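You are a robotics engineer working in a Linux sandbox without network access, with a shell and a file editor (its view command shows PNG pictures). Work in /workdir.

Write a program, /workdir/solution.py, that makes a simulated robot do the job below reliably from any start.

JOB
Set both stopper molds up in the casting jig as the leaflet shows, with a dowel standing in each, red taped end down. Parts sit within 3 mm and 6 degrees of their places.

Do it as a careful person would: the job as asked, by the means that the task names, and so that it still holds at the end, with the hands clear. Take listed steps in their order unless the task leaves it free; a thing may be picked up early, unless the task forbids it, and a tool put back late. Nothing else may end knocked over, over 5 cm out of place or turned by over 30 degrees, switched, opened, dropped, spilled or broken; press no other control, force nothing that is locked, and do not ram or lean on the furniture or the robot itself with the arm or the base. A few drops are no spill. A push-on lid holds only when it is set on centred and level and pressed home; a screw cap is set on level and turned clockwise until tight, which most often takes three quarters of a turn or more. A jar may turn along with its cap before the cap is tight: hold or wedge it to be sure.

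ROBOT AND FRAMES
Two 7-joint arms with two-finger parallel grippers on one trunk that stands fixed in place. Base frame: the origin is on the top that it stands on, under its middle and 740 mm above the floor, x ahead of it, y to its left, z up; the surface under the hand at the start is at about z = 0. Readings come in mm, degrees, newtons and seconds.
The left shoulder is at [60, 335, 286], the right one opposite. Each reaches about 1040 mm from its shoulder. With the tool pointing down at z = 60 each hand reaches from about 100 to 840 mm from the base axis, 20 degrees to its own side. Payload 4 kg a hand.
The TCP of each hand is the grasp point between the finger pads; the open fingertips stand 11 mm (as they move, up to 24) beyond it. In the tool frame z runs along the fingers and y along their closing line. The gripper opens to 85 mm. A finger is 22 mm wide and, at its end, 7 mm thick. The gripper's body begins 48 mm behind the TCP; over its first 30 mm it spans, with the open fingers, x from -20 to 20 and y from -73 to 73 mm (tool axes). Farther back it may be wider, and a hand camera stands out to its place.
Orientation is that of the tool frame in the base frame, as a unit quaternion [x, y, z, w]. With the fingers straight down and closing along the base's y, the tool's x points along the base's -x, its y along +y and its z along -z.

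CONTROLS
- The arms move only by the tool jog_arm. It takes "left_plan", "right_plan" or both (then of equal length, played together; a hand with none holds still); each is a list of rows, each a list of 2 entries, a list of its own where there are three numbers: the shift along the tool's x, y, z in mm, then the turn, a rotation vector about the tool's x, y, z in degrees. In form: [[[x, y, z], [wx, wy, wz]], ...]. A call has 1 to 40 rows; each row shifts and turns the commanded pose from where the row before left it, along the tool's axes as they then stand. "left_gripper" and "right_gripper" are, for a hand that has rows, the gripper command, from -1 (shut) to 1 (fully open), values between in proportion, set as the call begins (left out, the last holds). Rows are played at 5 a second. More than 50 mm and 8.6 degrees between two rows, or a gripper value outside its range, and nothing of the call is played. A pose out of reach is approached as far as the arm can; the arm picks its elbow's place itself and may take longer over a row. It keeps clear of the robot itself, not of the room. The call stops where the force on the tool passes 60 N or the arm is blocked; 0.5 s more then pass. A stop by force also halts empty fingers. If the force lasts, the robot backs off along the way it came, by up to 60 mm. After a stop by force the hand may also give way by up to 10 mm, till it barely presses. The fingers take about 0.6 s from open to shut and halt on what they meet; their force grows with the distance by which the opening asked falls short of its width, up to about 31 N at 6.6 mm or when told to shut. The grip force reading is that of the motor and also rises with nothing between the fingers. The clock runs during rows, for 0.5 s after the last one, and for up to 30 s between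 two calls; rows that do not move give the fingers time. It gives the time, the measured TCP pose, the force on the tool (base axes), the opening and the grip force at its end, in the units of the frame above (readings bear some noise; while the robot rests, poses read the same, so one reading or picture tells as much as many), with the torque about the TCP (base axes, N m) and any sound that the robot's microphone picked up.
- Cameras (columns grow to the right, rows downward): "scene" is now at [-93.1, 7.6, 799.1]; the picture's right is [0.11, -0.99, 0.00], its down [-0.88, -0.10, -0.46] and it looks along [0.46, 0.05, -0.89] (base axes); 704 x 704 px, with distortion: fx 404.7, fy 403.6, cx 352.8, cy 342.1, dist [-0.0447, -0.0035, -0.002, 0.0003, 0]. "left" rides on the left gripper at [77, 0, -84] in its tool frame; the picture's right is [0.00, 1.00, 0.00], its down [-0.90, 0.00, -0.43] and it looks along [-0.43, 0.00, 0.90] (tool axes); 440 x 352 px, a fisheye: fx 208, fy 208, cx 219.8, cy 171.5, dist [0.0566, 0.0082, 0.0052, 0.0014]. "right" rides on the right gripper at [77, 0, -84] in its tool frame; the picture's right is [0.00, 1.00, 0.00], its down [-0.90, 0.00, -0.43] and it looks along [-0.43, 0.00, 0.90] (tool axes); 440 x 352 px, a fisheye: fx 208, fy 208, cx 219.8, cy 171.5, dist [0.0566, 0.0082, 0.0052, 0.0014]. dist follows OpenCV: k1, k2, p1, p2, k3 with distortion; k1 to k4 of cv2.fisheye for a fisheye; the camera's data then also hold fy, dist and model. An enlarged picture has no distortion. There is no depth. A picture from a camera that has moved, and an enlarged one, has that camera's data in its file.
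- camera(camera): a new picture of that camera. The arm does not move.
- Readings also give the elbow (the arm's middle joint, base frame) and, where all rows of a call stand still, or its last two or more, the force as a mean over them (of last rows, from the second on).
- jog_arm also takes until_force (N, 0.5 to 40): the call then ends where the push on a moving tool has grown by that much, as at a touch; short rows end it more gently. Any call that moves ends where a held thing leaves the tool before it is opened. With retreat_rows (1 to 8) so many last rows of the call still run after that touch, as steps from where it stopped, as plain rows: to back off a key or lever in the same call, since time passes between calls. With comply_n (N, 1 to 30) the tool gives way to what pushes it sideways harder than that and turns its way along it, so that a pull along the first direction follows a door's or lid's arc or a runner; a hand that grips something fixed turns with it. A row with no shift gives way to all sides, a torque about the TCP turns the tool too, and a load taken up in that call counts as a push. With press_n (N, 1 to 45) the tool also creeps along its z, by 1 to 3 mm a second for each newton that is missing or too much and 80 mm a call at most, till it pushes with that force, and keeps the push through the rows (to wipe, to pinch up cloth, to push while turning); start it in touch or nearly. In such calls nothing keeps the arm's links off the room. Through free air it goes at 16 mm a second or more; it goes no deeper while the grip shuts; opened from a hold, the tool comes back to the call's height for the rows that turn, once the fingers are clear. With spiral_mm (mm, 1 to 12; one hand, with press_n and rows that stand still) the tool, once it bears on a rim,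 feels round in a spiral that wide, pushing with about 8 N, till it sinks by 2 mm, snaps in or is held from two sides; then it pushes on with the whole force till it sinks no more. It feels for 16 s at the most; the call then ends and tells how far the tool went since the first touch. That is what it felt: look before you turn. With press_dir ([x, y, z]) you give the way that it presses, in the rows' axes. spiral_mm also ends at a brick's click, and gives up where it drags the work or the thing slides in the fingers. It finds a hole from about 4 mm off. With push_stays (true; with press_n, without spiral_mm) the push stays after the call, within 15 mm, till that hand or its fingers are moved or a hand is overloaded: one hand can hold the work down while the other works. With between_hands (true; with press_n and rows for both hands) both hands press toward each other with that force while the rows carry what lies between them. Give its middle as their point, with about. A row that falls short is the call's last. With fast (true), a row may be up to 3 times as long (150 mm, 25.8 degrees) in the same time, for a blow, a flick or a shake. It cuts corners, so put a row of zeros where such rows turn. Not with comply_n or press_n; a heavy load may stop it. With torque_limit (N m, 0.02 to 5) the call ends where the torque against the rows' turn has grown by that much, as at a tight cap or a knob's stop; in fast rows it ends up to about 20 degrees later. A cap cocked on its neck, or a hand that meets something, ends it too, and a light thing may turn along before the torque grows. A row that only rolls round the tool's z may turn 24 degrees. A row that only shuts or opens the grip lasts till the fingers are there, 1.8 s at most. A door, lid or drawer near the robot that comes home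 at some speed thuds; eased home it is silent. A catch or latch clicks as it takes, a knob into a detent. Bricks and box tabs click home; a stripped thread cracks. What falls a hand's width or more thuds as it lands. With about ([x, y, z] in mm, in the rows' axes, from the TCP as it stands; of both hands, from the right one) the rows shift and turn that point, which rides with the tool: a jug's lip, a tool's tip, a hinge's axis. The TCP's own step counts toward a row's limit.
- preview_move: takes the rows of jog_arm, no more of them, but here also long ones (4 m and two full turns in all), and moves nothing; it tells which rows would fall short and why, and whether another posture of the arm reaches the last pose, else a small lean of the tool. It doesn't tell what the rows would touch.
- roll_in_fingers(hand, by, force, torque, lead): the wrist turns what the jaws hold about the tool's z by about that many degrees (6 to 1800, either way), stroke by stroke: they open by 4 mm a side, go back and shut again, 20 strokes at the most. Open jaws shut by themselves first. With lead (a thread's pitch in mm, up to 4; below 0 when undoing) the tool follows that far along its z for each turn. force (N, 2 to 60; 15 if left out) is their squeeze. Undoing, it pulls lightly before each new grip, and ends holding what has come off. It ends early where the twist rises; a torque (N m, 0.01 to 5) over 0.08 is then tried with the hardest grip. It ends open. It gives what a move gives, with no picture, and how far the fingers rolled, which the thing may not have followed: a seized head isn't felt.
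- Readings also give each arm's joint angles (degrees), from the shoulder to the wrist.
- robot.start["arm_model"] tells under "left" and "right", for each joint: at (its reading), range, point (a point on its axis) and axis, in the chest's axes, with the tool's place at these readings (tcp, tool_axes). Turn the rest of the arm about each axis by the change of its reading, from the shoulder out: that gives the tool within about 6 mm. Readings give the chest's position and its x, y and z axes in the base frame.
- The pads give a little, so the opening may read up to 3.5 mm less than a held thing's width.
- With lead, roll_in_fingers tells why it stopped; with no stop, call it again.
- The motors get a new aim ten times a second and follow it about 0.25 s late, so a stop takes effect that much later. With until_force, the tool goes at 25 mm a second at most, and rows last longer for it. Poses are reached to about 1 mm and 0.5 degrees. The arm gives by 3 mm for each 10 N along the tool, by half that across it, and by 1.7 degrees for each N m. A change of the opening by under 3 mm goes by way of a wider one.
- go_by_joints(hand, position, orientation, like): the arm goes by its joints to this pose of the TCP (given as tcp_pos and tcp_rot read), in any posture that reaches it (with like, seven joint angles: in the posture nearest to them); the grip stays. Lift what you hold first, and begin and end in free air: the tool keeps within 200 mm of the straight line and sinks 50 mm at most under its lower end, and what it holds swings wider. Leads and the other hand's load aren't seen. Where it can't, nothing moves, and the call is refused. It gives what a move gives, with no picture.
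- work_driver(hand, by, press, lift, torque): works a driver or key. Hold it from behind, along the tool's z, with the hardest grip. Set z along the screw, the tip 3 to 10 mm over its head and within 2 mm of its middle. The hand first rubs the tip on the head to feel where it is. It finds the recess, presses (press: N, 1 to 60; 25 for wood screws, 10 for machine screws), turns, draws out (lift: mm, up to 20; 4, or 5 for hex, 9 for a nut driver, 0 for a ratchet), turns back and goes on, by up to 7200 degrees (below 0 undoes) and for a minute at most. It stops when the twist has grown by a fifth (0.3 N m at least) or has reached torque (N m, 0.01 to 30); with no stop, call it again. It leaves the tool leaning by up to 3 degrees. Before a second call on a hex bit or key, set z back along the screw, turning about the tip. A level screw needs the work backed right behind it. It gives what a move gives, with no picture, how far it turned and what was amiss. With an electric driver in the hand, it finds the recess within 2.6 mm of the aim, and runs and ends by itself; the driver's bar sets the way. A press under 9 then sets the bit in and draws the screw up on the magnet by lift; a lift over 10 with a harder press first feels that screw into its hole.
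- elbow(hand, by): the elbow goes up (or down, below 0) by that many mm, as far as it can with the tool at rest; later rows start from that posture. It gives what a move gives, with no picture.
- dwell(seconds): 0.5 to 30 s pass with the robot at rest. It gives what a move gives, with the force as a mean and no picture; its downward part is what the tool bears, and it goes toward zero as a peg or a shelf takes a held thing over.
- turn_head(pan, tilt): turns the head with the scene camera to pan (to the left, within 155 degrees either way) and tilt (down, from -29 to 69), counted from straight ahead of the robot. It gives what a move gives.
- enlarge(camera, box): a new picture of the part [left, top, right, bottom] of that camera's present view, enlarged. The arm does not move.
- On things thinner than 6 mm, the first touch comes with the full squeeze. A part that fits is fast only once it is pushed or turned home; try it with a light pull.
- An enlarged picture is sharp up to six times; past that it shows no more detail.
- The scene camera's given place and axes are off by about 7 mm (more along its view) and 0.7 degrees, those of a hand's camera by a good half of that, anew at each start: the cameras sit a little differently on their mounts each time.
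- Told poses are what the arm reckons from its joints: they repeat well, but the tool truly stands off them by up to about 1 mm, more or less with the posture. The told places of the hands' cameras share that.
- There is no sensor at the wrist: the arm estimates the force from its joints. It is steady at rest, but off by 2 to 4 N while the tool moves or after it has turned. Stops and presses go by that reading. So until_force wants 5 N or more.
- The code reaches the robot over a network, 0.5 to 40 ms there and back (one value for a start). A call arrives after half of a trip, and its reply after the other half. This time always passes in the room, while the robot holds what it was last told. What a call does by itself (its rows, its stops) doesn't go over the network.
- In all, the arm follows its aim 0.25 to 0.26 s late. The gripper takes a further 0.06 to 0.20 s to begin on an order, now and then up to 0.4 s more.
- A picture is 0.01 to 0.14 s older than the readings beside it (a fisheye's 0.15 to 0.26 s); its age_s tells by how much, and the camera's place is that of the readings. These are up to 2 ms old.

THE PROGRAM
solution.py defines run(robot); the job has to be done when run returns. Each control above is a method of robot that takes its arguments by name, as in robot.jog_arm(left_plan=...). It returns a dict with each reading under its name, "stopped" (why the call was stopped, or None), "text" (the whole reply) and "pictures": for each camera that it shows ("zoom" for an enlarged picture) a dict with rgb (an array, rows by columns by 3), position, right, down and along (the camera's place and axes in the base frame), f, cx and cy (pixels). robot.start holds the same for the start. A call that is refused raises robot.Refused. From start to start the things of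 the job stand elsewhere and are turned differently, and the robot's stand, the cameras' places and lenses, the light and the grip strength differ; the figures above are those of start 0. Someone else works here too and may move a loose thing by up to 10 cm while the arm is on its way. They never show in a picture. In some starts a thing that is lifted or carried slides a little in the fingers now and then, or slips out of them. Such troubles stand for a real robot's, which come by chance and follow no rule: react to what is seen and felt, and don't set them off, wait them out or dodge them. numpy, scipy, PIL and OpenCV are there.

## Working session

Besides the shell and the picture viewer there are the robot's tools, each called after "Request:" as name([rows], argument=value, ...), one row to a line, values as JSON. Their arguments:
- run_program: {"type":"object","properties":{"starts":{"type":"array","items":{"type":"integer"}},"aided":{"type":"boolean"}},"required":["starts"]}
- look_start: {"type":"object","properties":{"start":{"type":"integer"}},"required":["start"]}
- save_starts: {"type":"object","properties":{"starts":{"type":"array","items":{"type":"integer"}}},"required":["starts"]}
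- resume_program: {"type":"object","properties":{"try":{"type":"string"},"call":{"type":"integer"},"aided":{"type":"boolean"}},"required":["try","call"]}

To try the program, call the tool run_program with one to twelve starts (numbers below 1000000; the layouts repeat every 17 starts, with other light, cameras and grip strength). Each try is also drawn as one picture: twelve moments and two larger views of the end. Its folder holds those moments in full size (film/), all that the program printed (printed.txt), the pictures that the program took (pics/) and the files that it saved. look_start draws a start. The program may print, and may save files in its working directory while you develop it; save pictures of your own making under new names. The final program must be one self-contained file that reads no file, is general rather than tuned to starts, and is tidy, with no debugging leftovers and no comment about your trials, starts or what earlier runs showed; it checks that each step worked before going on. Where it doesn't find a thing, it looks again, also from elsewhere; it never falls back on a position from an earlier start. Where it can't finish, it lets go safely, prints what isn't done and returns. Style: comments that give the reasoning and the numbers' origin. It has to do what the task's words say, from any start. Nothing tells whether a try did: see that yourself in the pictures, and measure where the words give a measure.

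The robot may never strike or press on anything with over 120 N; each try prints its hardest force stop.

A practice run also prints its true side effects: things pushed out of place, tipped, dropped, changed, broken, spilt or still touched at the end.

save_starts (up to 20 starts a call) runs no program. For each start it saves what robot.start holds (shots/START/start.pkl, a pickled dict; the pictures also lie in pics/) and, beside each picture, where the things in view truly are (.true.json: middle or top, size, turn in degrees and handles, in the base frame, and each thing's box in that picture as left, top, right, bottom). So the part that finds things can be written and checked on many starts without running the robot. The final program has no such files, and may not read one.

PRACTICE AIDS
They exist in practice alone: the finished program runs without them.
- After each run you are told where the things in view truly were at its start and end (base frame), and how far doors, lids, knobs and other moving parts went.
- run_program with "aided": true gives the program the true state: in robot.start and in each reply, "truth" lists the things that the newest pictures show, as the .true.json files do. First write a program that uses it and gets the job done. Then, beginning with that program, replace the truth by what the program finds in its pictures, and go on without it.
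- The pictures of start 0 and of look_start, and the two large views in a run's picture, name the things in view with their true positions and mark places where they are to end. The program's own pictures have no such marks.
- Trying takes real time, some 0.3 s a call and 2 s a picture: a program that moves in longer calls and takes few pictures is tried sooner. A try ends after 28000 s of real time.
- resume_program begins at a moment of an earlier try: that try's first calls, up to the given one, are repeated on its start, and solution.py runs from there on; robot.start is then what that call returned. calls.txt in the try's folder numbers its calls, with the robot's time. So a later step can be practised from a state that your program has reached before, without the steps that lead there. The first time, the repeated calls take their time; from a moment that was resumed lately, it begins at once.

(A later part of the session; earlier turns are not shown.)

Request:
run_program(starts=[52,55,56,61,63,66], aided=true)

```text
start 52: the program ran to its end; ended at 975 s after 605 calls; force stops 0; side effects: none; picture: runs/029_start52/film.png
truly, at the start (base frame, mm): mold half middle [98.0, 52.0, 23.0], turned -43.0 degrees; mold half middle [379.0, 146.0, 23.0], turned 118.0 degrees; mold half middle [270.0, 172.0, 23.0], turned 162.0 degrees; mold half middle [432.0, -63.0, 23.0], turned 59.0 degrees; mold collar middle [443.0, 236.0, 10.0], turned 1.0 degrees; upright middle [118.0, -79.0, 62.0], turned -22.0 degrees; taped dowel middle [300.0, -235.0, 89.0], turned -90.0 degrees; upright middle [382.0, -136.0, 62.0], turned 148.0 degrees; taped dowel middle [300.0, -315.0, 89.0], turned -90.0 degrees; bridge bar middle [172.0, 21.0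, 10.0], turned -92.0 degrees; leaflet middle [567.0, -64.0, 133.0], turned -90.0 degrees; brass post middle [342.0, -440.0, 93.0], turned -90.0 degrees; long stem middle [342.0, -480.0, 55.0], turned -90.0 degrees; short stem middle [298.0, -460.0, 35.0], turned -90.0 degrees
truly, at the end (base frame, mm): mold half middle [296.0, 28.0, 33.0], turned 90.0 degrees; mold half middle [296.0, -68.0, 33.0], turned 90.0 degrees; mold half middle [274.0, -68.0, 33.0], turned -90.0 degrees; mold half middle [274.0, 28.0, 33.0], turned -90.0 degrees; mold collar middle [285.0, -20.0, 34.0], turned -90.0 degrees; upright middle [285.0, -138.0, 72.0], turned -90.0 degrees; taped dowel middle [285.0, 27.0, 107.0], turned -90.0 degrees; upright middle [285.0, 98.0, 72.0], turned -90.0 degrees; taped dowel middle [286.0, -68.0, 107.0], turned -91.0 degrees; bridge bar middle [285.0, -20.0, 120.0], turned -90.0 degrees; raindrop middle [193.0, -674.0, 18.0], turned -90.0 degrees; walnut base middle [285.0, -760.0, 13.0], turned -90.0 degrees; red scrap tray middle [280.0, 730.0, 13.0], turned -90.0 degrees; raindrop middle [193.0, -618.0, 18.0], turned -90.0 degrees; brass post middle [342.0, -560.0, 93.0], turned -90.0 degrees; amber pane middle [420.0, 745.0, 52.0], turned -90.0 degrees
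left front mold half: the part left the fingers
left upright: the part left the fingers
right upright: the part is not where the hand expected it
bridge bar: the part left the fingers
All ten parts are seen at their places.

start 55: the program ran to its end; ended at 1003 s after 620 calls; force stops 0; side effects: none; picture: runs/029_start55/film.png
truly, at the start (base frame, mm): mold half middle [255.0, 271.0, 23.0], turned -119.0 degrees; mold half middle [185.0, 97.0, 23.0], turned -12.0 degrees; mold half middle [412.0, 30.0, 23.0], turned -155.0 degrees; mold half middle [399.0, 382.0, 23.0], turned 168.0 degrees; mold collar middle [400.0, 268.0, 10.0], turned -137.0 degrees; upright middle [267.0, -321.0, 62.0], turned -63.0 degrees; taped dowel middle [350.0, -235.0, 89.0], turned -90.0 degrees; upright middle [445.0, -104.0, 62.0], turned 99.0 degrees; taped dowel middle [350.0, -315.0, 89.0], turned -90.0 degrees; bridge bar middle [151.0, -152.0, 10.0], turned 53.0 degrees; leaflet middle [616.0, -1.0, 133.0], turned -92.0 degrees; brass post middle [392.0, -440.0, 93.0], turned -90.0 degrees; long stem middle [392.0, -480.0, 55.0], turned -90.0 degrees; short stem middle [348.0, -460.0, 35.0], turned -90.0 degrees; long stem middle [392.0, -520.0, 55.0], turned -90.0 degrees; short stem middle [348.0, -500.0, 35.0], turned -90.0 degrees
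truly, at the end (base frame, mm): mold half middle [346.0, -68.0, 33.0], turned 90.0 degrees; mold half middle [324.0, -68.0, 33.0], turned -90.0 degrees; mold half middle [346.0, 28.0, 33.0], turned 90.0 degrees; mold half middle [324.0, 28.0, 33.0], turned -90.0 degrees; mold collar middle [335.0, -21.0, 34.0], turned -90.0 degrees; upright middle [335.0, -138.0, 72.0], turned -90.0 degrees; taped dowel middle [335.0, -68.0, 107.0], turned -71.0 degrees; upright middle [335.0, 98.0, 72.0], turned -90.0 degrees; taped dowel middle [334.0, 28.0, 107.0], turned -89.0 degrees; bridge bar middle [334.0, -20.0, 120.0], turned -90.0 degrees; raindrop middle [243.0, -674.0, 18.0], turned -90.0 degrees; walnut base middle [335.0, -760.0, 13.0], turned -90.0 degrees; raindrop middle [243.0, -618.0, 18.0], turned -90.0 degrees; red scrap tray middle [330.0, 730.0, 13.0], turned -90.0 degrees; amber pane middle [415.0, 928.0, 56.0], turned 0.0 degrees; brass post middle [392.0, -560.0, 93.0], turned -90.0 degrees
left front mold half: the part left the fingers
collar: the part left the fingers
collar: the part left the fingers
left upright: the part left the fingers
right upright: the part left the fingers
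left dowel: the part left the fingers
All ten parts are seen at their places.

start 56: the program ran to its end; ended at 1027 s after 636 calls; force stops 0; side effects: none; picture: runs/029_start56/film.png
truly, at the start (base frame, mm): mold half middle [69.0, 185.0, 23.0], turned -75.0 degrees; mold half middle [100.0, 64.0, 23.0], turned 40.0 degrees; mold half middle [315.0, 205.0, 23.0], turned -95.0 degrees; mold half middle [167.0, 314.0, 23.0], turned 127.0 degrees; mold collar middle [443.0, 409.0, 10.0], turned 142.0 degrees; upright middle [410.0, -296.0, 62.0], turned -96.0 degrees; taped dowel middle [250.0, -135.0, 89.0], turned -90.0 degrees; upright middle [447.0, -217.0, 62.0], turned 112.0 degrees; taped dowel middle [250.0, -215.0, 89.0], turned -90.0 degrees; bridge bar middle [370.0, 61.0, 10.0], turned -89.0 degrees; leaflet middle [516.0, 57.0, 133.0], turned -91.0 degrees; brass post middle [292.0, -340.0, 93.0], turned -90.0 degrees
truly, at the end (base frame, mm): mold half middle [224.0, 32.0, 33.0], turned -90.0 degrees; mold half middle [246.0, 32.0, 33.0], turned 90.0 degrees; mold half middle [224.0, 128.0, 33.0], turned -90.0 degrees; mold half middle [246.0, 128.0, 33.0], turned 90.0 degrees; mold collar middle [235.0, 79.0, 34.0], turned 90.0 degrees; upright middle [235.0, 198.0, 72.0], turned 90.0 degrees; taped dowel middle [235.0, 129.0, 107.0], turned -108.0 degrees; upright middle [235.0, -38.0, 72.0], turned -90.0 degrees; taped dowel middle [235.0, 33.0, 107.0], turned -91.0 degrees; bridge bar middle [235.0, 80.0, 120.0], turned 90.0 degrees; red scrap tray middle [230.0, 830.0, 13.0], turned -90.0 degrees; amber pane middle [370.0, 845.0, 52.0], turned -90.0 degrees; walnut base middle [235.0, -660.0, 13.0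], turned -90.0 degrees; raindrop middle [143.0, -574.0, 18.0], turned -90.0 degrees; amber pane middle [315.0, 1028.0, 56.0], turned 0.0 degrees
left rear mold half: the part left the fingers
collar: the part left the fingers
collar: the part left the fingers
left upright: the part left the fingers
right upright: the arm was stopped (it fell short)
right upright: the arm was stopped (it fell short)
All ten parts are seen at their places.

start 61: the program ran to its end; ended at 1748 s after 920 calls; force stops 0; side effects: none; picture: runs/029_start61/film.png
truly, at the start (base frame, mm): mold half middle [212.0, 358.0, 23.0], turned 47.0 degrees; mold half middle [251.0, 269.0, 23.0], turned -120.0 degrees; mold half middle [399.0, 117.0, 23.0], turned 85.0 degrees; mold half middle [75.0, 82.0, 23.0], turned 3.0 degrees; mold collar middle [390.0, 267.0, 10.0], turned -178.0 degrees; upright middle [441.0, -64.0, 62.0], turned 159.0 degrees; taped dowel middle [350.0, -235.0, 89.0], turned -90.0 degrees; upright middle [147.0, 4.0, 62.0], turned 70.0 degrees; taped dowel middle [350.0, -315.0, 89.0], turned -90.0 degrees; bridge bar middle [238.0, -50.0, 10.0], turned -91.0 degrees; leaflet middle [608.0, 13.0, 133.0], turned -90.0 degrees; brass post middle [392.0, -440.0, 93.0], turned -90.0 degrees
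truly, at the end (base frame, mm): mold half middle [324.0, -68.0, 33.0], turned -90.0 degrees; mold half middle [324.0, 28.0, 33.0], turned -90.0 degrees; mold half middle [346.0, 28.0, 33.0], turned 90.0 degrees; mold half middle [346.0, -68.0, 33.0], turned 90.0 degrees; mold collar middle [335.0, -20.0, 34.0], turned 90.0 degrees; upright middle [335.0, 98.0, 72.0], turned -90.0 degrees; taped dowel middle [335.0, -68.0, 107.0], turned -138.0 degrees; upright middle [335.0, -138.0, 72.0], turned -90.0 degrees; taped dowel middle [335.0, 27.0, 107.0], turned -90.0 degrees; bridge bar middle [335.0, -20.0, 120.0], turned 90.0 degrees; raindrop middle [243.0, -674.0, 18.0], turned -90.0 degrees; walnut base middle [335.0, -760.0, 13.0], turned -90.0 degrees; raindrop middle [243.0, -618.0, 18.0], turned -90.0 degrees; red scrap tray middle [330.0, 730.0, 13.0], turned -90.0 degrees; amber pane middle [415.0, 928.0, 56.0], turned 0.0 degrees; brass post middle [392.0, -560.0, 93.0], turned -90.0 degrees
right rear mold half: the part left the fingers
collar: the part left the fingers
left upright: the part left the fingers
left dowel: the part left the fingers
left dowel: the part is not where the hand expected it
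right dowel: there is no clear way for the arm
All ten parts are seen at their places.

start 63: the program ran to its end; ended at 1353 s after 827 calls; force stops 0; side effects: none; picture: runs/029_start63/film.png
truly, at the start (base frame, mm): mold half middle [180.0, 244.0, 23.0], turned 48.0 degrees; mold half middle [342.0, 250.0, 23.0], turned -100.0 degrees; mold half middle [407.0, 9.0, 23.0], turned -33.0 degrees; mold half middle [399.0, 121.0, 23.0], turned 18.0 degrees; mold collar middle [451.0, 370.0, 10.0], turned 53.0 degrees; upright middle [180.0, -74.0, 62.0], turned 177.0 degrees; taped dowel middle [300.0, -185.0, 89.0], turned -90.0 degrees; upright middle [230.0, -218.0, 62.0], turned -121.0 degrees; taped dowel middle [300.0, -265.0, 89.0], turned -90.0 degrees; bridge bar middle [109.0, -22.0, 10.0], turned -96.0 degrees; leaflet middle [554.0, 30.0, 133.0], turned -90.0 degrees; brass post middle [342.0, -390.0, 93.0], turned -90.0 degrees; long stem middle [342.0, -430.0, 55.0], turned -90.0 degrees; short stem middle [298.0, -410.0, 35.0], turned -90.0 degrees; long stem middle [342.0, -470.0, 55.0], turned -90.0 degrees; short stem middle [298.0, -450.0, 35.0], turned -90.0 degrees
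truly, at the end (base frame, mm): mold half middle [296.0, 78.0, 33.0], turned 89.0 degrees; mold half middle [295.0, -18.0, 33.0], turned 90.0 degrees; mold half middle [274.0, 78.0, 33.0], turned -91.0 degrees; mold half middle [274.0, -18.0, 33.0], turned -90.0 degrees; mold collar middle [285.0, 29.0, 34.0], turned 89.0 degrees; upright middle [285.0, -88.0, 72.0], turned -90.0 degrees; taped dowel middle [284.0, 79.0, 107.0], turned -90.0 degrees; upright middle [285.0, 148.0, 72.0], turned 90.0 degrees; taped dowel middle [284.0, -18.0, 107.0], turned 153.0 degrees; bridge bar middle [284.0, 30.0, 120.0], turned -90.0 degrees; red scrap tray middle [280.0, 780.0, 13.0], turned -90.0 degrees; walnut base middle [285.0, -710.0, 13.0], turned -90.0 degrees; raindrop middle [193.0, -624.0, 18.0], turned -90.0 degrees; amber pane middle [420.0, 795.0, 52.0], turned -90.0 degrees; amber pane middle [365.0, 978.0, 56.0], turned 0.0 degrees; raindrop middle [193.0, -568.0, 18.0], turned -90.0 degrees
left front mold half: the part left the fingers
collar: the part left the fingers
left upright: the part left the fingers
bridge bar: the part left the fingers
right dowel: the part left the fingers
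All ten parts are seen at their places.

start 66: the program ran to its end; ended at 938 s after 603 calls; force stops 0; side effects: none; picture: runs/029_start66/film.png
truly, at the start (base frame, mm): mold half middle [87.0, 37.0, 23.0], turned -32.0 degrees; mold half middle [111.0, 133.0, 23.0], turned -160.0 degrees; mold half middle [93.0, 230.0, 23.0], turned -48.0 degrees; mold half middle [104.0, -67.0, 23.0], turned 103.0 degrees; mold collar middle [549.0, 154.0, 10.0], turned -95.0 degrees; upright middle [244.0, -431.0, 62.0], turned 106.0 degrees; taped dowel middle [350.0, -335.0, 89.0], turned -90.0 degrees; upright middle [399.0, -282.0, 62.0], turned 142.0 degrees; taped dowel middle [350.0, -415.0, 89.0], turned -90.0 degrees; bridge bar middle [224.0, -168.0, 10.0], turned -87.0 degrees; brass post middle [392.0, -540.0, 93.0], turned -90.0 degrees; long stem middle [392.0, -580.0, 55.0], turned -90.0 degrees; short stem middle [348.0, -560.0, 35.0], turned -90.0 degrees; long stem middle [392.0, -620.0, 55.0], turned -90.0 degrees; brass post middle [392.0, -660.0, 93.0], turned -90.0 degrees; short stem middle [348.0, -600.0, 35.0], turned -90.0 degrees
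truly, at the end (base frame, mm): mold half middle [346.0, -168.0, 33.0], turned 90.0 degrees; mold half middle [324.0, -72.0, 33.0], turned -90.0 degrees; mold half middle [346.0, -72.0, 33.0], turned 90.0 degrees; mold half middle [324.0, -168.0, 33.0], turned -90.0 degrees; mold collar middle [335.0, -121.0, 34.0], turned 90.0 degrees; upright middle [335.0, -2.0, 72.0], turned 90.0 degrees; taped dowel middle [335.0, -71.0, 107.0], turned -76.0 degrees; upright middle [335.0, -238.0, 72.0], turned 90.0 degrees; taped dowel middle [335.0, -167.0, 107.0], turned 34.0 degrees; bridge bar middle [335.0, -119.0, 120.0], turned 90.0 degrees; raindrop middle [243.0, -774.0, 18.0], turned -90.0 degrees; lantern roof middle [415.0, 880.0, 138.0], turned -90.0 degrees; raindrop middle [243.0, -718.0, 18.0], turned -90.0 degrees; lantern frame middle [415.0, 880.0, 107.0], turned -90.0 degrees; brass post middle [392.0, -660.0, 93.0], turned -90.0 degrees; raindrop middle [243.0, -662.0, 18.0], turned -90.0 degrees
collar: the part left the fingers
left upright: the part left the fingers
left dowel: the part left the fingers
All ten parts are seen at their places.
```

```bash
cd /workdir && wc -l src/*.py && cat build.sh
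```

```text
    16 src/00_head.py
   105 src/10_geometry.py
   140 src/20_shape.py
   103 src/25_kit.py
   120 src/30_view.py
   150 src/40_fit.py
   319 src/45_find.py
   255 src/50_arm.py
   123 src/60_world.py
   309 src/65_plan.py
   224 src/70_eyes.py
   506 src/80_job.py
  2370 total
#!/bin/bash
# usage: build.sh [extra files...]
cd /workdir; cat src/[0-9]*.py "$@" > solution.py; python -c "import ast;ast.parse(open('solution.py').read())"
```

```bash
cd /workdir && cat src/80_job.py
```

```text
# ---------------------------------------------------------------------------
# The job.
# ---------------------------------------------------------------------------

TOUCH = 6.0     # N: the least push that the arm's estimate tells from its own noise
SEATED = 2.5    # mm over its place: the rim of a pocket would hold a part 14 mm over it


class Job:
    def __init__(self, robot):
        self.robot, self.arms = robot, []
        self.arms += [Arm(robot, side, self.arms) for side in ("left", "right")]
        self.table = Table(self.arms)
        self.eyes = Eyes(robot, self.table)
        self.planner = Planner(self.table)
        self.arm = None             # the one arm that is out over the table
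        self.load = None            # what it holds, in its tool frame
        self.width = 0.0            # and how wide that is between the pads
        self.guard = {}             # options for moves through free air
        self.first_views = None     # the head's pictures from before anything was touched
        self.inspected = []         # (shape, spot) where a hand has looked since the last survey

    # ----- Moving about -----

    def held(self):
        return Thing(self.load.shape, self.arm.tcp @ self.load.pose)

    def hold(self):
        return Grasp(inverse(self.load.pose), self.width, 0)

    def check_load(self):
        # The opening may read up to 3.5 mm less than the width of what is held: 4.5 for a dowel.
        if self.load and self.arm.gap < 3.5:
            self.let_go(fall=self.held().points[:, 2].min())
            raise Trouble("the part left the fingers")

    def let_go(self, fall=0.0):
        self.table.lose(self.held().moved([0, 0, -fall, 0, 0, 0]))
        self.load = None
        self.arm.grip(self.width + RELEASE)

    def move(self, poses, speed):
        """A move that is meant to meet nothing."""
        stopped = self.arm.jog(poses, speed, **self.guard)
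        self.check_load()
        if stopped:
            if "force" in stopped:
                # Something stands about that the cameras missed: from now on all moves end at a light push.
                self.guard = {"until_force": 2.5 * TOUCH}
            raise Trouble(f"the arm was stopped ({stopped})")

    def feel(self, goal, speed=25.0):
        """A move that ends at a touch.  Gives whether it did."""
        stopped = self.arm.jog([goal], speed, until_force=TOUCH)
        self.check_load()
        return bool(stopped)

    def travel(self, goal):
        arm, speed = self.arm, 160.0 if self.load else 240.0
        arm.raise_elbow()
        routes = []
        for route in itertools.islice(self.planner.routes(arm, goal, self.load), 4):
            if arm.can_follow(route):
                return self.move(route, speed)
            routes.append(route)
        if not routes:
            raise Trouble("there is no clear way for the arm")
        # On a long way the elbow may drift until a joint is at its end, so go it piece by piece.
        for waypoint in routes[0]:
            arm.raise_elbow()
            if not arm.can_follow([waypoint]):
                raise Trouble("the arm cannot follow its way")
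            self.move([waypoint], speed)

    def park(self, arm):
        """Up above all that stands on the table, in from the wall, and to the rest in a known posture."""
        height = max(arm.rest[2, 3], arm.aim[2, 3])
        arm.jog([shift(z=height - arm.aim[2, 3]) @ arm.aim], 150)
        out = (arm.aim[:3, 3] - arm.linkage.shoulder)[:2]
        arm.jog([shift(*unit(out) * EASY_REACH - out, height - arm.aim[2, 3]) @ arm.aim], 150)
        if not arm.by_joints(arm.rest) and arm.jog(arm.swing(arm.aim, arm.rest)):
            raise Trouble(f"the {arm.side} arm does not get to its rest")

    def use(self, arm):
        """Takes the other arm out of the way."""
        if self.arm not in (None, arm):
            try:
                self.travel(self.arm.rest)
            except Trouble:
                self.park(self.arm)
        self.arm = arm

    def look_from(self, arm, vantage):
        """Brings an open hand there, ready for a picture.  Gives whether it could."""
        self.use(arm)
        arm.opening = OPEN
        try:
            self.travel(vantage)
        except Trouble:
            return False
        arm.settle()
        return True

    # ----- Getting to know the table -----

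    def prepare(self):
        table, eyes = self.table, self.eyes
        for arm in self.arms:
            self.park(arm)
        for pan in (0, 20, -20):
            self.robot.turn_head(pan=pan, tilt=62)
            self.arms[0].settle()
            view = eyes.head.wide()
            eyes.find_fixtures(view, LEAFLET, 3)
            table.jig = next(iter(eyes.find_fixtures(view, JIG, 1)), None)
            if table.jig:
                break
        else:
            raise Impasse("the casting jig is not to be seen")
        # The jig is the same both ways round; its y is taken to point away from the robot.
        away = table.jig.pose[:3, 1] * np.sign(table.jig.pose[:3, 1] @ table.jig.middle)
        table.jig.pose = shift(*table.jig.middle[:2]) @ turn(z=heading(away) - 90)
        table.off_limits = [Thing(shape, table.jig.pose) for shape in SURROUNDINGS]
        # The first hand corrects where the head saw the jig; the second only has to agree.
        for arm, doubt in zip(self.arms, (15, 1)):
            self.calibrate(arm, doubt)
        self.use(None)
        eyes.head.calibrate(list(filter(None, [eyes.see_jig(eyes.head)])), table.jig, doubt=0)
        # Only now does the head's camera tell true places.
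        table.fixed = [thing for thing in table.fixed if thing.shape is not LEAFLET]
        eyes.find_fixtures(view, LEAFLET, 3)
        table.rack = next(iter(eyes.find_fixtures(eyes.head.enlarge(eyes.kit_box), RACK, 1)), None)
        self.survey()
        self.search(PARTS)

    def calibrate(self, arm, doubt):
        """Views of the jig with the hand turned three ways tell its camera's error from the head's."""
        jig, sightings = self.table.jig, []
        for along, yaw in ((-50, 170), (0, 90), (50, 10), (0, 50), (0, 130)):
            # At this height the fingers pass over everything but the leaflets.
            over_jig = carry(jig.pose, [along * arm.outward, -15, 215])
            if self.look_from(arm, pointing_down(*over_jig, yaw * arm.outward)):
                sightings += filter(None, [self.eyes.see_jig(arm.camera)])
            for three in itertools.combinations(sightings, 3):
                found, misfit = arm.camera.calibrate(three, jig, doubt)
                if misfit < 1.2:
                    jig.pose = found
                    return
                arm.camera.correction = np.eye(4)
        raise Impasse(f"the {arm.side} hand's views of the jig do not agree")

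    def survey(self):
        """Checks on all parts: first on those that lie about, since they may hide some in the jig."""
        table, eyes = self.table, self.eyes
        self.take_stock()
        self.use(None)
        doubtful = []
        for part in table.placed.values():
            view = eyes.head.frame(part.points, 15)
            if shows_most(view, part, table.things(part), 0.3) and eyes.seems_gone([view], part):
                doubtful.append(part)
        for part in [t for t in doubtful if eyes.seems_gone(self.views_round(t.shape, t.middle), t)]:
            table.lose(part)
        if table.lost:
            self.take_stock()

    def take_stock(self):
        """Goes over the loose parts with the head's camera; a hand looks closer where that leaves one missing."""
        table, eyes = self.table, self.eyes
        self.use(None)
        views = [eyes.head.enlarge(eyes.kit_box), eyes.head.wide()]
        eyes.review(views[0], table.loose)
        eyes.recover(views[0])
        for view in views:
            eyes.find_parts(view)
        table.clutter = Clutter(views[1], table.things())
        pairs = list(zip(views, self.first_views or [None, None]))
        self.first_views, self.inspected = self.first_views or views, []
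        for shape in (shape for shape in PARTS if table.missing(shape) > 0):
            last_seen = [t.middle * [1, 1, 0] for t in table.lost if t.shape is shape]
            spots = [spot for view, earlier in pairs for spot in eyes.traces(view, shape, earlier)]
            spots.sort(key=lambda spot: norm(np.array(last_seen or [table.jig.middle]) - spot, axis=1).min())
            for spot in spots[:5] + last_seen:
                self.inspect(shape, spot)
        table.lost.clear()

    def search(self, shapes):
        """Goes over the table with the hands' cameras, first where the trunk hides it from the head."""
        for spot in corners((90, 480, 290), (140, -140, -430, 430), [0]):
            missing = [shape for shape in shapes if self.table.missing(shape) > 0]
            if missing and any(self.look_from(*vantage) for vantage in itertools.islice(self.vantages(spot), 3)):
                view = self.arm.camera.wide(arc(220, 0, *spot[:2]))
                self.eyes.find_parts(view)
                for shape in missing:
                    for trace in self.eyes.traces(view, shape)[:2]:
                        self.inspect(shape, trace)

    def vantages(self, spot):
        """(arm, pose) from which a hand's camera looks down at the spot, from its different sides."""
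        arms = sorted(self.arms, key=lambda arm: stretch(arm, spot) + 200 * (arm is not self.arm))
        for arm, out, yaw in itertools.product(arms, (10, 90), (135, 45, 180, 90, 0, -135, -90, -45)):
            T = pointing_down(*spot[:2], 235, yaw * arm.outward) @ shift(x=out)
            sight = np.linspace((T @ HAND_CAMERA)[:3, 3], spot + [0, 0, 60], 60)[:45]
            if (self.table.reaches(arm, T) and self.table.room(hand(OPEN).cloud, [T]) > 15
                    and clearance(sight, self.table.fixed) > 0):
                yield arm, T

    def views_round(self, shape, spot):
        """Pictures of as much as the shape may cover round the spot: the head's, and two of a hand."""
        self.use(None)
        region = np.r_[arc(60 + shape.size.max() / 2, 0, *spot[:2]), arc(60, 130, *spot[:2])]
        views = [self.eyes.head.frame(region)]
        for arm, T in self.vantages(spot * [1, 1, 0]):
            new_side = all(norm((T @ HAND_CAMERA - view.pose)[:3, 3]) > 110 for view in views)
            if len(views) < 3 and new_side and self.look_from(arm, T):
                views.append(arm.camera.frame(region))
        return views

    def inspect(self, shape, spot):
        """Looks for a missing part round the spot, unless that has just been done."""
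        if self.table.missing(shape) > 0 and not any(s is shape and norm(p - spot) < 50 for s, p in self.inspected):
            self.inspected.append((shape, spot))
            views = self.views_round(shape, spot)
            if len(views) > 1:
                self.eyes.find_anyhow(views, shape, spot)

    def reconsider(self, part):
        """Looks at a part anew from several sides: in one picture, what leans may pass for lying flat."""
        self.table.lose(part)
        self.inspected = []
        self.inspect(part.shape, part.middle)

    # ----- Handling one part -----

    def still_there(self, part, mm, degrees):
        """Whether the hand sees the part about where it is thought to be; its pose is brought up to date."""
        self.arm.settle()
        seen = self.eyes.look_at(self.arm, part)
        there = seen.good and near(seen.thing, part, mm, degrees)
        if there or seen.sure:
            part.pose = aligned(seen.thing, part)
        else:
            self.table.lose(part)
        return there

    def drag(self, plan):
        """Draws a part along under shut fingers, which grip it better than the table does."""
        arm, part, before = plan.arm, plan.part, plan.part.middle
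        # It counts as a failure at once, so that one which moves nothing is not made over and over.
        self.planner.failures.append((arm, plan.touch))
        self.use(arm)
        arm.opening = 0
        self.travel(plan.touch @ shift(z=-Planner.LOOK))
        there = self.still_there(part, 8, 8)
        self.table.lose(part)
        touch = shift(*part.middle - before) @ plan.touch
        if there and self.feel(touch @ shift(z=5)) and apart(touch, arm.tcp)[0] < 4:
            arm.jog([shift(*plan.way) @ arm.aim], 25, press_n=TOUCH, press_dir=(-arm.aim[2, :3]).tolist())
            arm.aim, part.pose = arm.tcp, shift(*plan.way) @ part.pose
        self.move([arm.aim @ shift(z=-Planner.LOOK * there)], 50)

    def pick(self, plan):
        """Takes the part up.  Someone may move things meanwhile, so it looks three times on the way."""
        arm, part, table = plan.arm, plan.part, self.table

        def grasp_pose(back=0.0):
            return part.pose @ plan.grasp.tool @ shift(z=-back)

        def as_expected(felt):
            if not felt:
                table.lose(part)
            return felt

        def reach_in():
            # Round a dowel that lies, the fingertips may brush the table at the very end.
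            self.feel(grasp_pose())
            return as_expected(apart(grasp_pose(), arm.tcp)[0] < 4)

        def close_on_it():
            if apart(grasp_pose(), arm.tcp)[0] > 1.5:
                self.feel(grasp_pose(), 10)
            arm.grip(0)
            return as_expected(plan.grasp.width - 4.5 < arm.gap < plan.grasp.width + 2)

        self.use(arm)
        arm.opening = plan.opening
        looks = [grasp_pose(back) for back in (Planner.HIGH, 105) if table.reaches(arm, grasp_pose(back))]
        before = grasp_pose(Planner.LOOK)
        self.travel(next((T for T in looks if table.room(hand(plan.opening).cloud, [T], part) > 5), before))
        arm.settle()
        view = arm.camera.wide(arc(200, 0, *part.middle[:2]))
        self.eyes.review(view, [t for t in table.loose if norm(t.middle - part.middle) < 220])
        self.eyes.find_parts(view)
        way = part in table.loose and self.planner.pick_up(arm, part, plan.grasp)
        if not way:
            raise Trouble("things are not where they were")
        _, arm.opening, lift = way
        self.move([before], 100)
        if not (self.still_there(part, 8, 8) and reach_in() and self.still_there(part, 4, 5) and close_on_it()):
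            arm.grip(way[1])
            self.move([before], 60)
            if part in table.lost:
                self.reconsider(part)
            raise Trouble("the part is not where the hand expected it")
        table.loose.remove(part)
        self.load, self.width = Thing(part.shape, inverse(arm.tcp) @ part.pose), plan.grasp.width
        self.move([shift(*lift) @ arm.aim], 40)

    def release(self):
        """Opens the fingers a little, and draws them back along their length."""
        self.let_go()
        self.move([self.arm.aim @ shift(z=-Planner.LOOK)], 50)

    def tool_for(self, place, height):
        """The tool's pose for the held part to be so high over the place."""
        return shift(z=height) @ place.pose @ inverse(self.load.pose)

    def height_over(self, place):
        return self.held().middle[2] - place.middle[2]

    def measure_load(self, place):
        """Looks how the part lies in the hand.  Gives by how much that differs from what was thought,
        or None if it is not to be made out."""
        self.arm.settle()
        self.check_load()
        before = self.held()
        seen = self.eyes.in_hand(self.arm, before, place)
        if not seen.likely:
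            return None
        self.load.pose = inverse(self.arm.tcp) @ seen.thing.pose
        log('hold changed', difference(self.load.pose @ inverse(before.pose) @ self.arm.tcp, np.eye(4)))
        return norm(seen.thing.points - before.points, axis=1).max()

    def steer(self, place):
        """Brings the held part over its place.  The arm sticks and slips by about half a millimetre,
        but its readings tell where it really is."""
        for _ in range(6):
            error = difference(place.pose, self.held().pose)
            if np.abs(error[:2]).max() < 0.3:
                break
            self.feel(shift(*0.7 * error[:2]) @ self.arm.aim, 10)
        log('steered', _, error)

    def lower(self, place, height, speed):
        """Lowers the held part to that height over its place.  Gives whether it touched on the way."""
        touched = self.feel(shift(z=height - self.height_over(place)) @ self.arm.aim, speed)
        log('lowered', height, touched, difference(place.pose, self.held().pose), self.arm.read('joint angles').round())
        return touched

    def work_in(self, place):
        """Feels round for the opening with a part that has caught on an edge."""
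        arm = self.arm
        arm.jog([arm.aim], press_n=10, spiral_mm=2.5, press_dir=(-arm.aim[2, :3]).tolist())
        arm.aim = arm.tcp
        self.check_load()
        log('spiral', difference(place.pose, self.held().pose))
        self.lower(place, -4, 10)

    def insert(self, step, place):
        """Brings the held part down into its place, and lets go once it sits on the floor there."""
        arm, table = self.arm, self.table
        # High enough for a part that has slid down by 20 mm, or tipped by 8 degrees, on the way.
        hover = step.clear + 25 + 0.07 * step.shape.size[0]
        # Later tries begin a little aside, where the part shows against another background.
        for aside in (0, 0, -20, 20, 0):
            self.travel(shift(*aside * table.jig.pose[:2, 1]) @ self.tool_for(place, hover))
            slid = self.measure_load(place)
            if table.room(hand(round(self.width)).cloud, [self.tool_for(place, 0)]) < -0.5:
                raise Trouble("the part has slid so that the fingers would be in the way")
            if slid is None or slid > 8 or self.feel(self.tool_for(place, step.clear + 5)):
                continue
            if (self.measure_load(place) or 0) > 3:
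                continue
            self.steer(place)
            if step.clear > step.entry and not self.lower(place, step.entry + 3, 15):
                self.steer(place)
            self.lower(place, -4, 10 if step.entry < 50 else 20)
            if self.height_over(place) > SEATED:
                self.measure_load(place)
                error = difference(place.pose, self.held().pose)
                if self.height_over(place) > SEATED and norm(error[:2]) < 3.5 and norm(error[3:5]) < 8:
                    self.work_in(place)
            if self.height_over(place) < SEATED:
                if step.snug:
                    self.feel(shift(*step.snug * table.jig.pose[:2, 1], 0.5) @ arm.aim, 5)
                self.release()
                arm.settle()
                return self.eyes.in_place(arm, place)
            self.move([shift(z=step.clear + 10 - self.height_over(place)) @ arm.aim], 40)
        raise Trouble("the part does not go in")

    def set_down(self, goal):
        """Puts the held part on the table; by touch alone, if it cannot be made out."""
        place = Thing(self.load.shape, goal)
        self.travel(self.tool_for(place, 40))
        self.measure_load(place)
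        self.feel(self.tool_for(place, 10))
        self.lower(place, -15, 10)
        self.release()

    def put_aside(self):
        """Empties the hand: on bare table if it can, else on whatever lies below it."""
        part, planner = self.held(), self.planner
        rests = [rest @ s for rest in part.shape.rests for s in part.shape.symmetries]
        handiest = min(rests, key=lambda rest: lean(rest @ self.hold().tool))
        as_held = shift(*-part.middle[:2], -part.points[:, 2].min()) @ part.pose
        spots = planner.open_spots(part)
        goals = [goal for rest in (handiest, as_held) for goal in planner.free_places(part, spots, [rest])
                 if planner.put_down(self.arm, part, self.hold(), goal, 15) is not None]
        for goal in goals[::3][:4]:
            with contextlib.suppress(Trouble):
                if self.load:
                    self.set_down(goal)
        if self.load:
            self.feel(shift(z=-self.held().points[:, 2].min() - 5) @ self.arm.aim)
            self.release()

    # ----- The steps -----

    def in_question(self, step):
        """The loose parts for that step; but what has fallen on its place has to be the first to go."""
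        loose, place = self.table.loose, self.table.place(step).pose
        way_in = np.vstack([carry(shift(z=z) @ place, step.shape.cloud) for z in np.linspace(0, step.clear, 3)])
        return [t for t in loose if clearance(way_in, [t]) < 0] or [t for t in loose if t.shape is step.shape]

    def choose(self, step):
        """A plan that brings a part straight to its place, or else one that leaves it handier; or None."""
        planner, shape, parts = self.planner, step.shape, self.in_question(step)
        goals = [self.table.place(step).pose @ s for s in shape.symmetries]
        plans = list(filter(None, (planner.plan(t, goals, step.clear, self.arm) for t in parts if t.shape is shape)))
        if plans:
            # Beside a rear half the fingers have less room, so the awkward halves go in first.
            fair = [plan for plan in plans if plan.cost < 12 and step.snug]
            return max(fair, key=lambda p: p.cost) if fair else min(plans, key=lambda p: p.cost)
        for part in parts:
            spots = planner.open_spots(part)
            for rests in ways_to_right(part):
                plan = planner.plan(part, planner.free_places(part, spots, rests), 15, self.arm)
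                if plan:
                    return plan
        return next(filter(None, map(planner.drag, parts)), None)

    def attempt(self, step):
        plan = self.choose(step)
        if not plan:
            self.survey()
            for part in self.in_question(step):
                self.reconsider(part)
            self.search([step.shape])
            if step is not next(iter(self.table.to_do()), None):
                return
            self.planner.failures.clear()
            plan = self.choose(step)
        if not plan:
            seen = any(t.shape is step.shape for t in self.table.loose)
            raise Impasse(f"no {step.shape.name} {'can be taken hold of' if seen else 'is to be seen'}")
        if isinstance(plan, Drag):
            return self.drag(plan)
        goal = Thing(plan.part.shape, plan.goal)
        try:
            self.pick(plan)
            if near(goal, self.table.place(step), 1, 1):
                self.insert(step, goal)
            else:
                self.set_down(plan.goal)
        except Trouble:
            self.planner.failures += [(plan.arm, end) for end in plan.ends]
            raise

    def work(self):
        """Goes through the leaflet's steps, always at the first one whose part is not seen at its place."""
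        table, tries = self.table, collections.Counter()
        while table.to_do():
            step = table.to_do()[0]
            tries[step] += 1
            if tries[step] > 20:
                raise Impasse(f"the {step.name} could not be set")
            try:
                if self.load:
                    self.put_aside()
                elif not table.lost:
                    self.attempt(step)
                if table.lost or not table.to_do():
                    self.survey()
            except Trouble as trouble:
                print(f"{step.name}: {trouble}")

    def clear_hands(self):
        with contextlib.suppress(Trouble):
            if self.load:
                self.put_aside()
        with contextlib.suppress(Trouble):
            self.use(None)


def run(robot):
    job = Job(robot)
    try:
        job.prepare()
        job.work()
    except (Trouble, Impasse, robot.Refused) as reason:
        print(f"Stopping: {reason}.")
    finally:
        job.clear_hands()
    left = [step.name for step in job.table.to_do()]
    print(f"Not done: {', '.join(left)}." if left else "All ten parts are seen at their places.")
```

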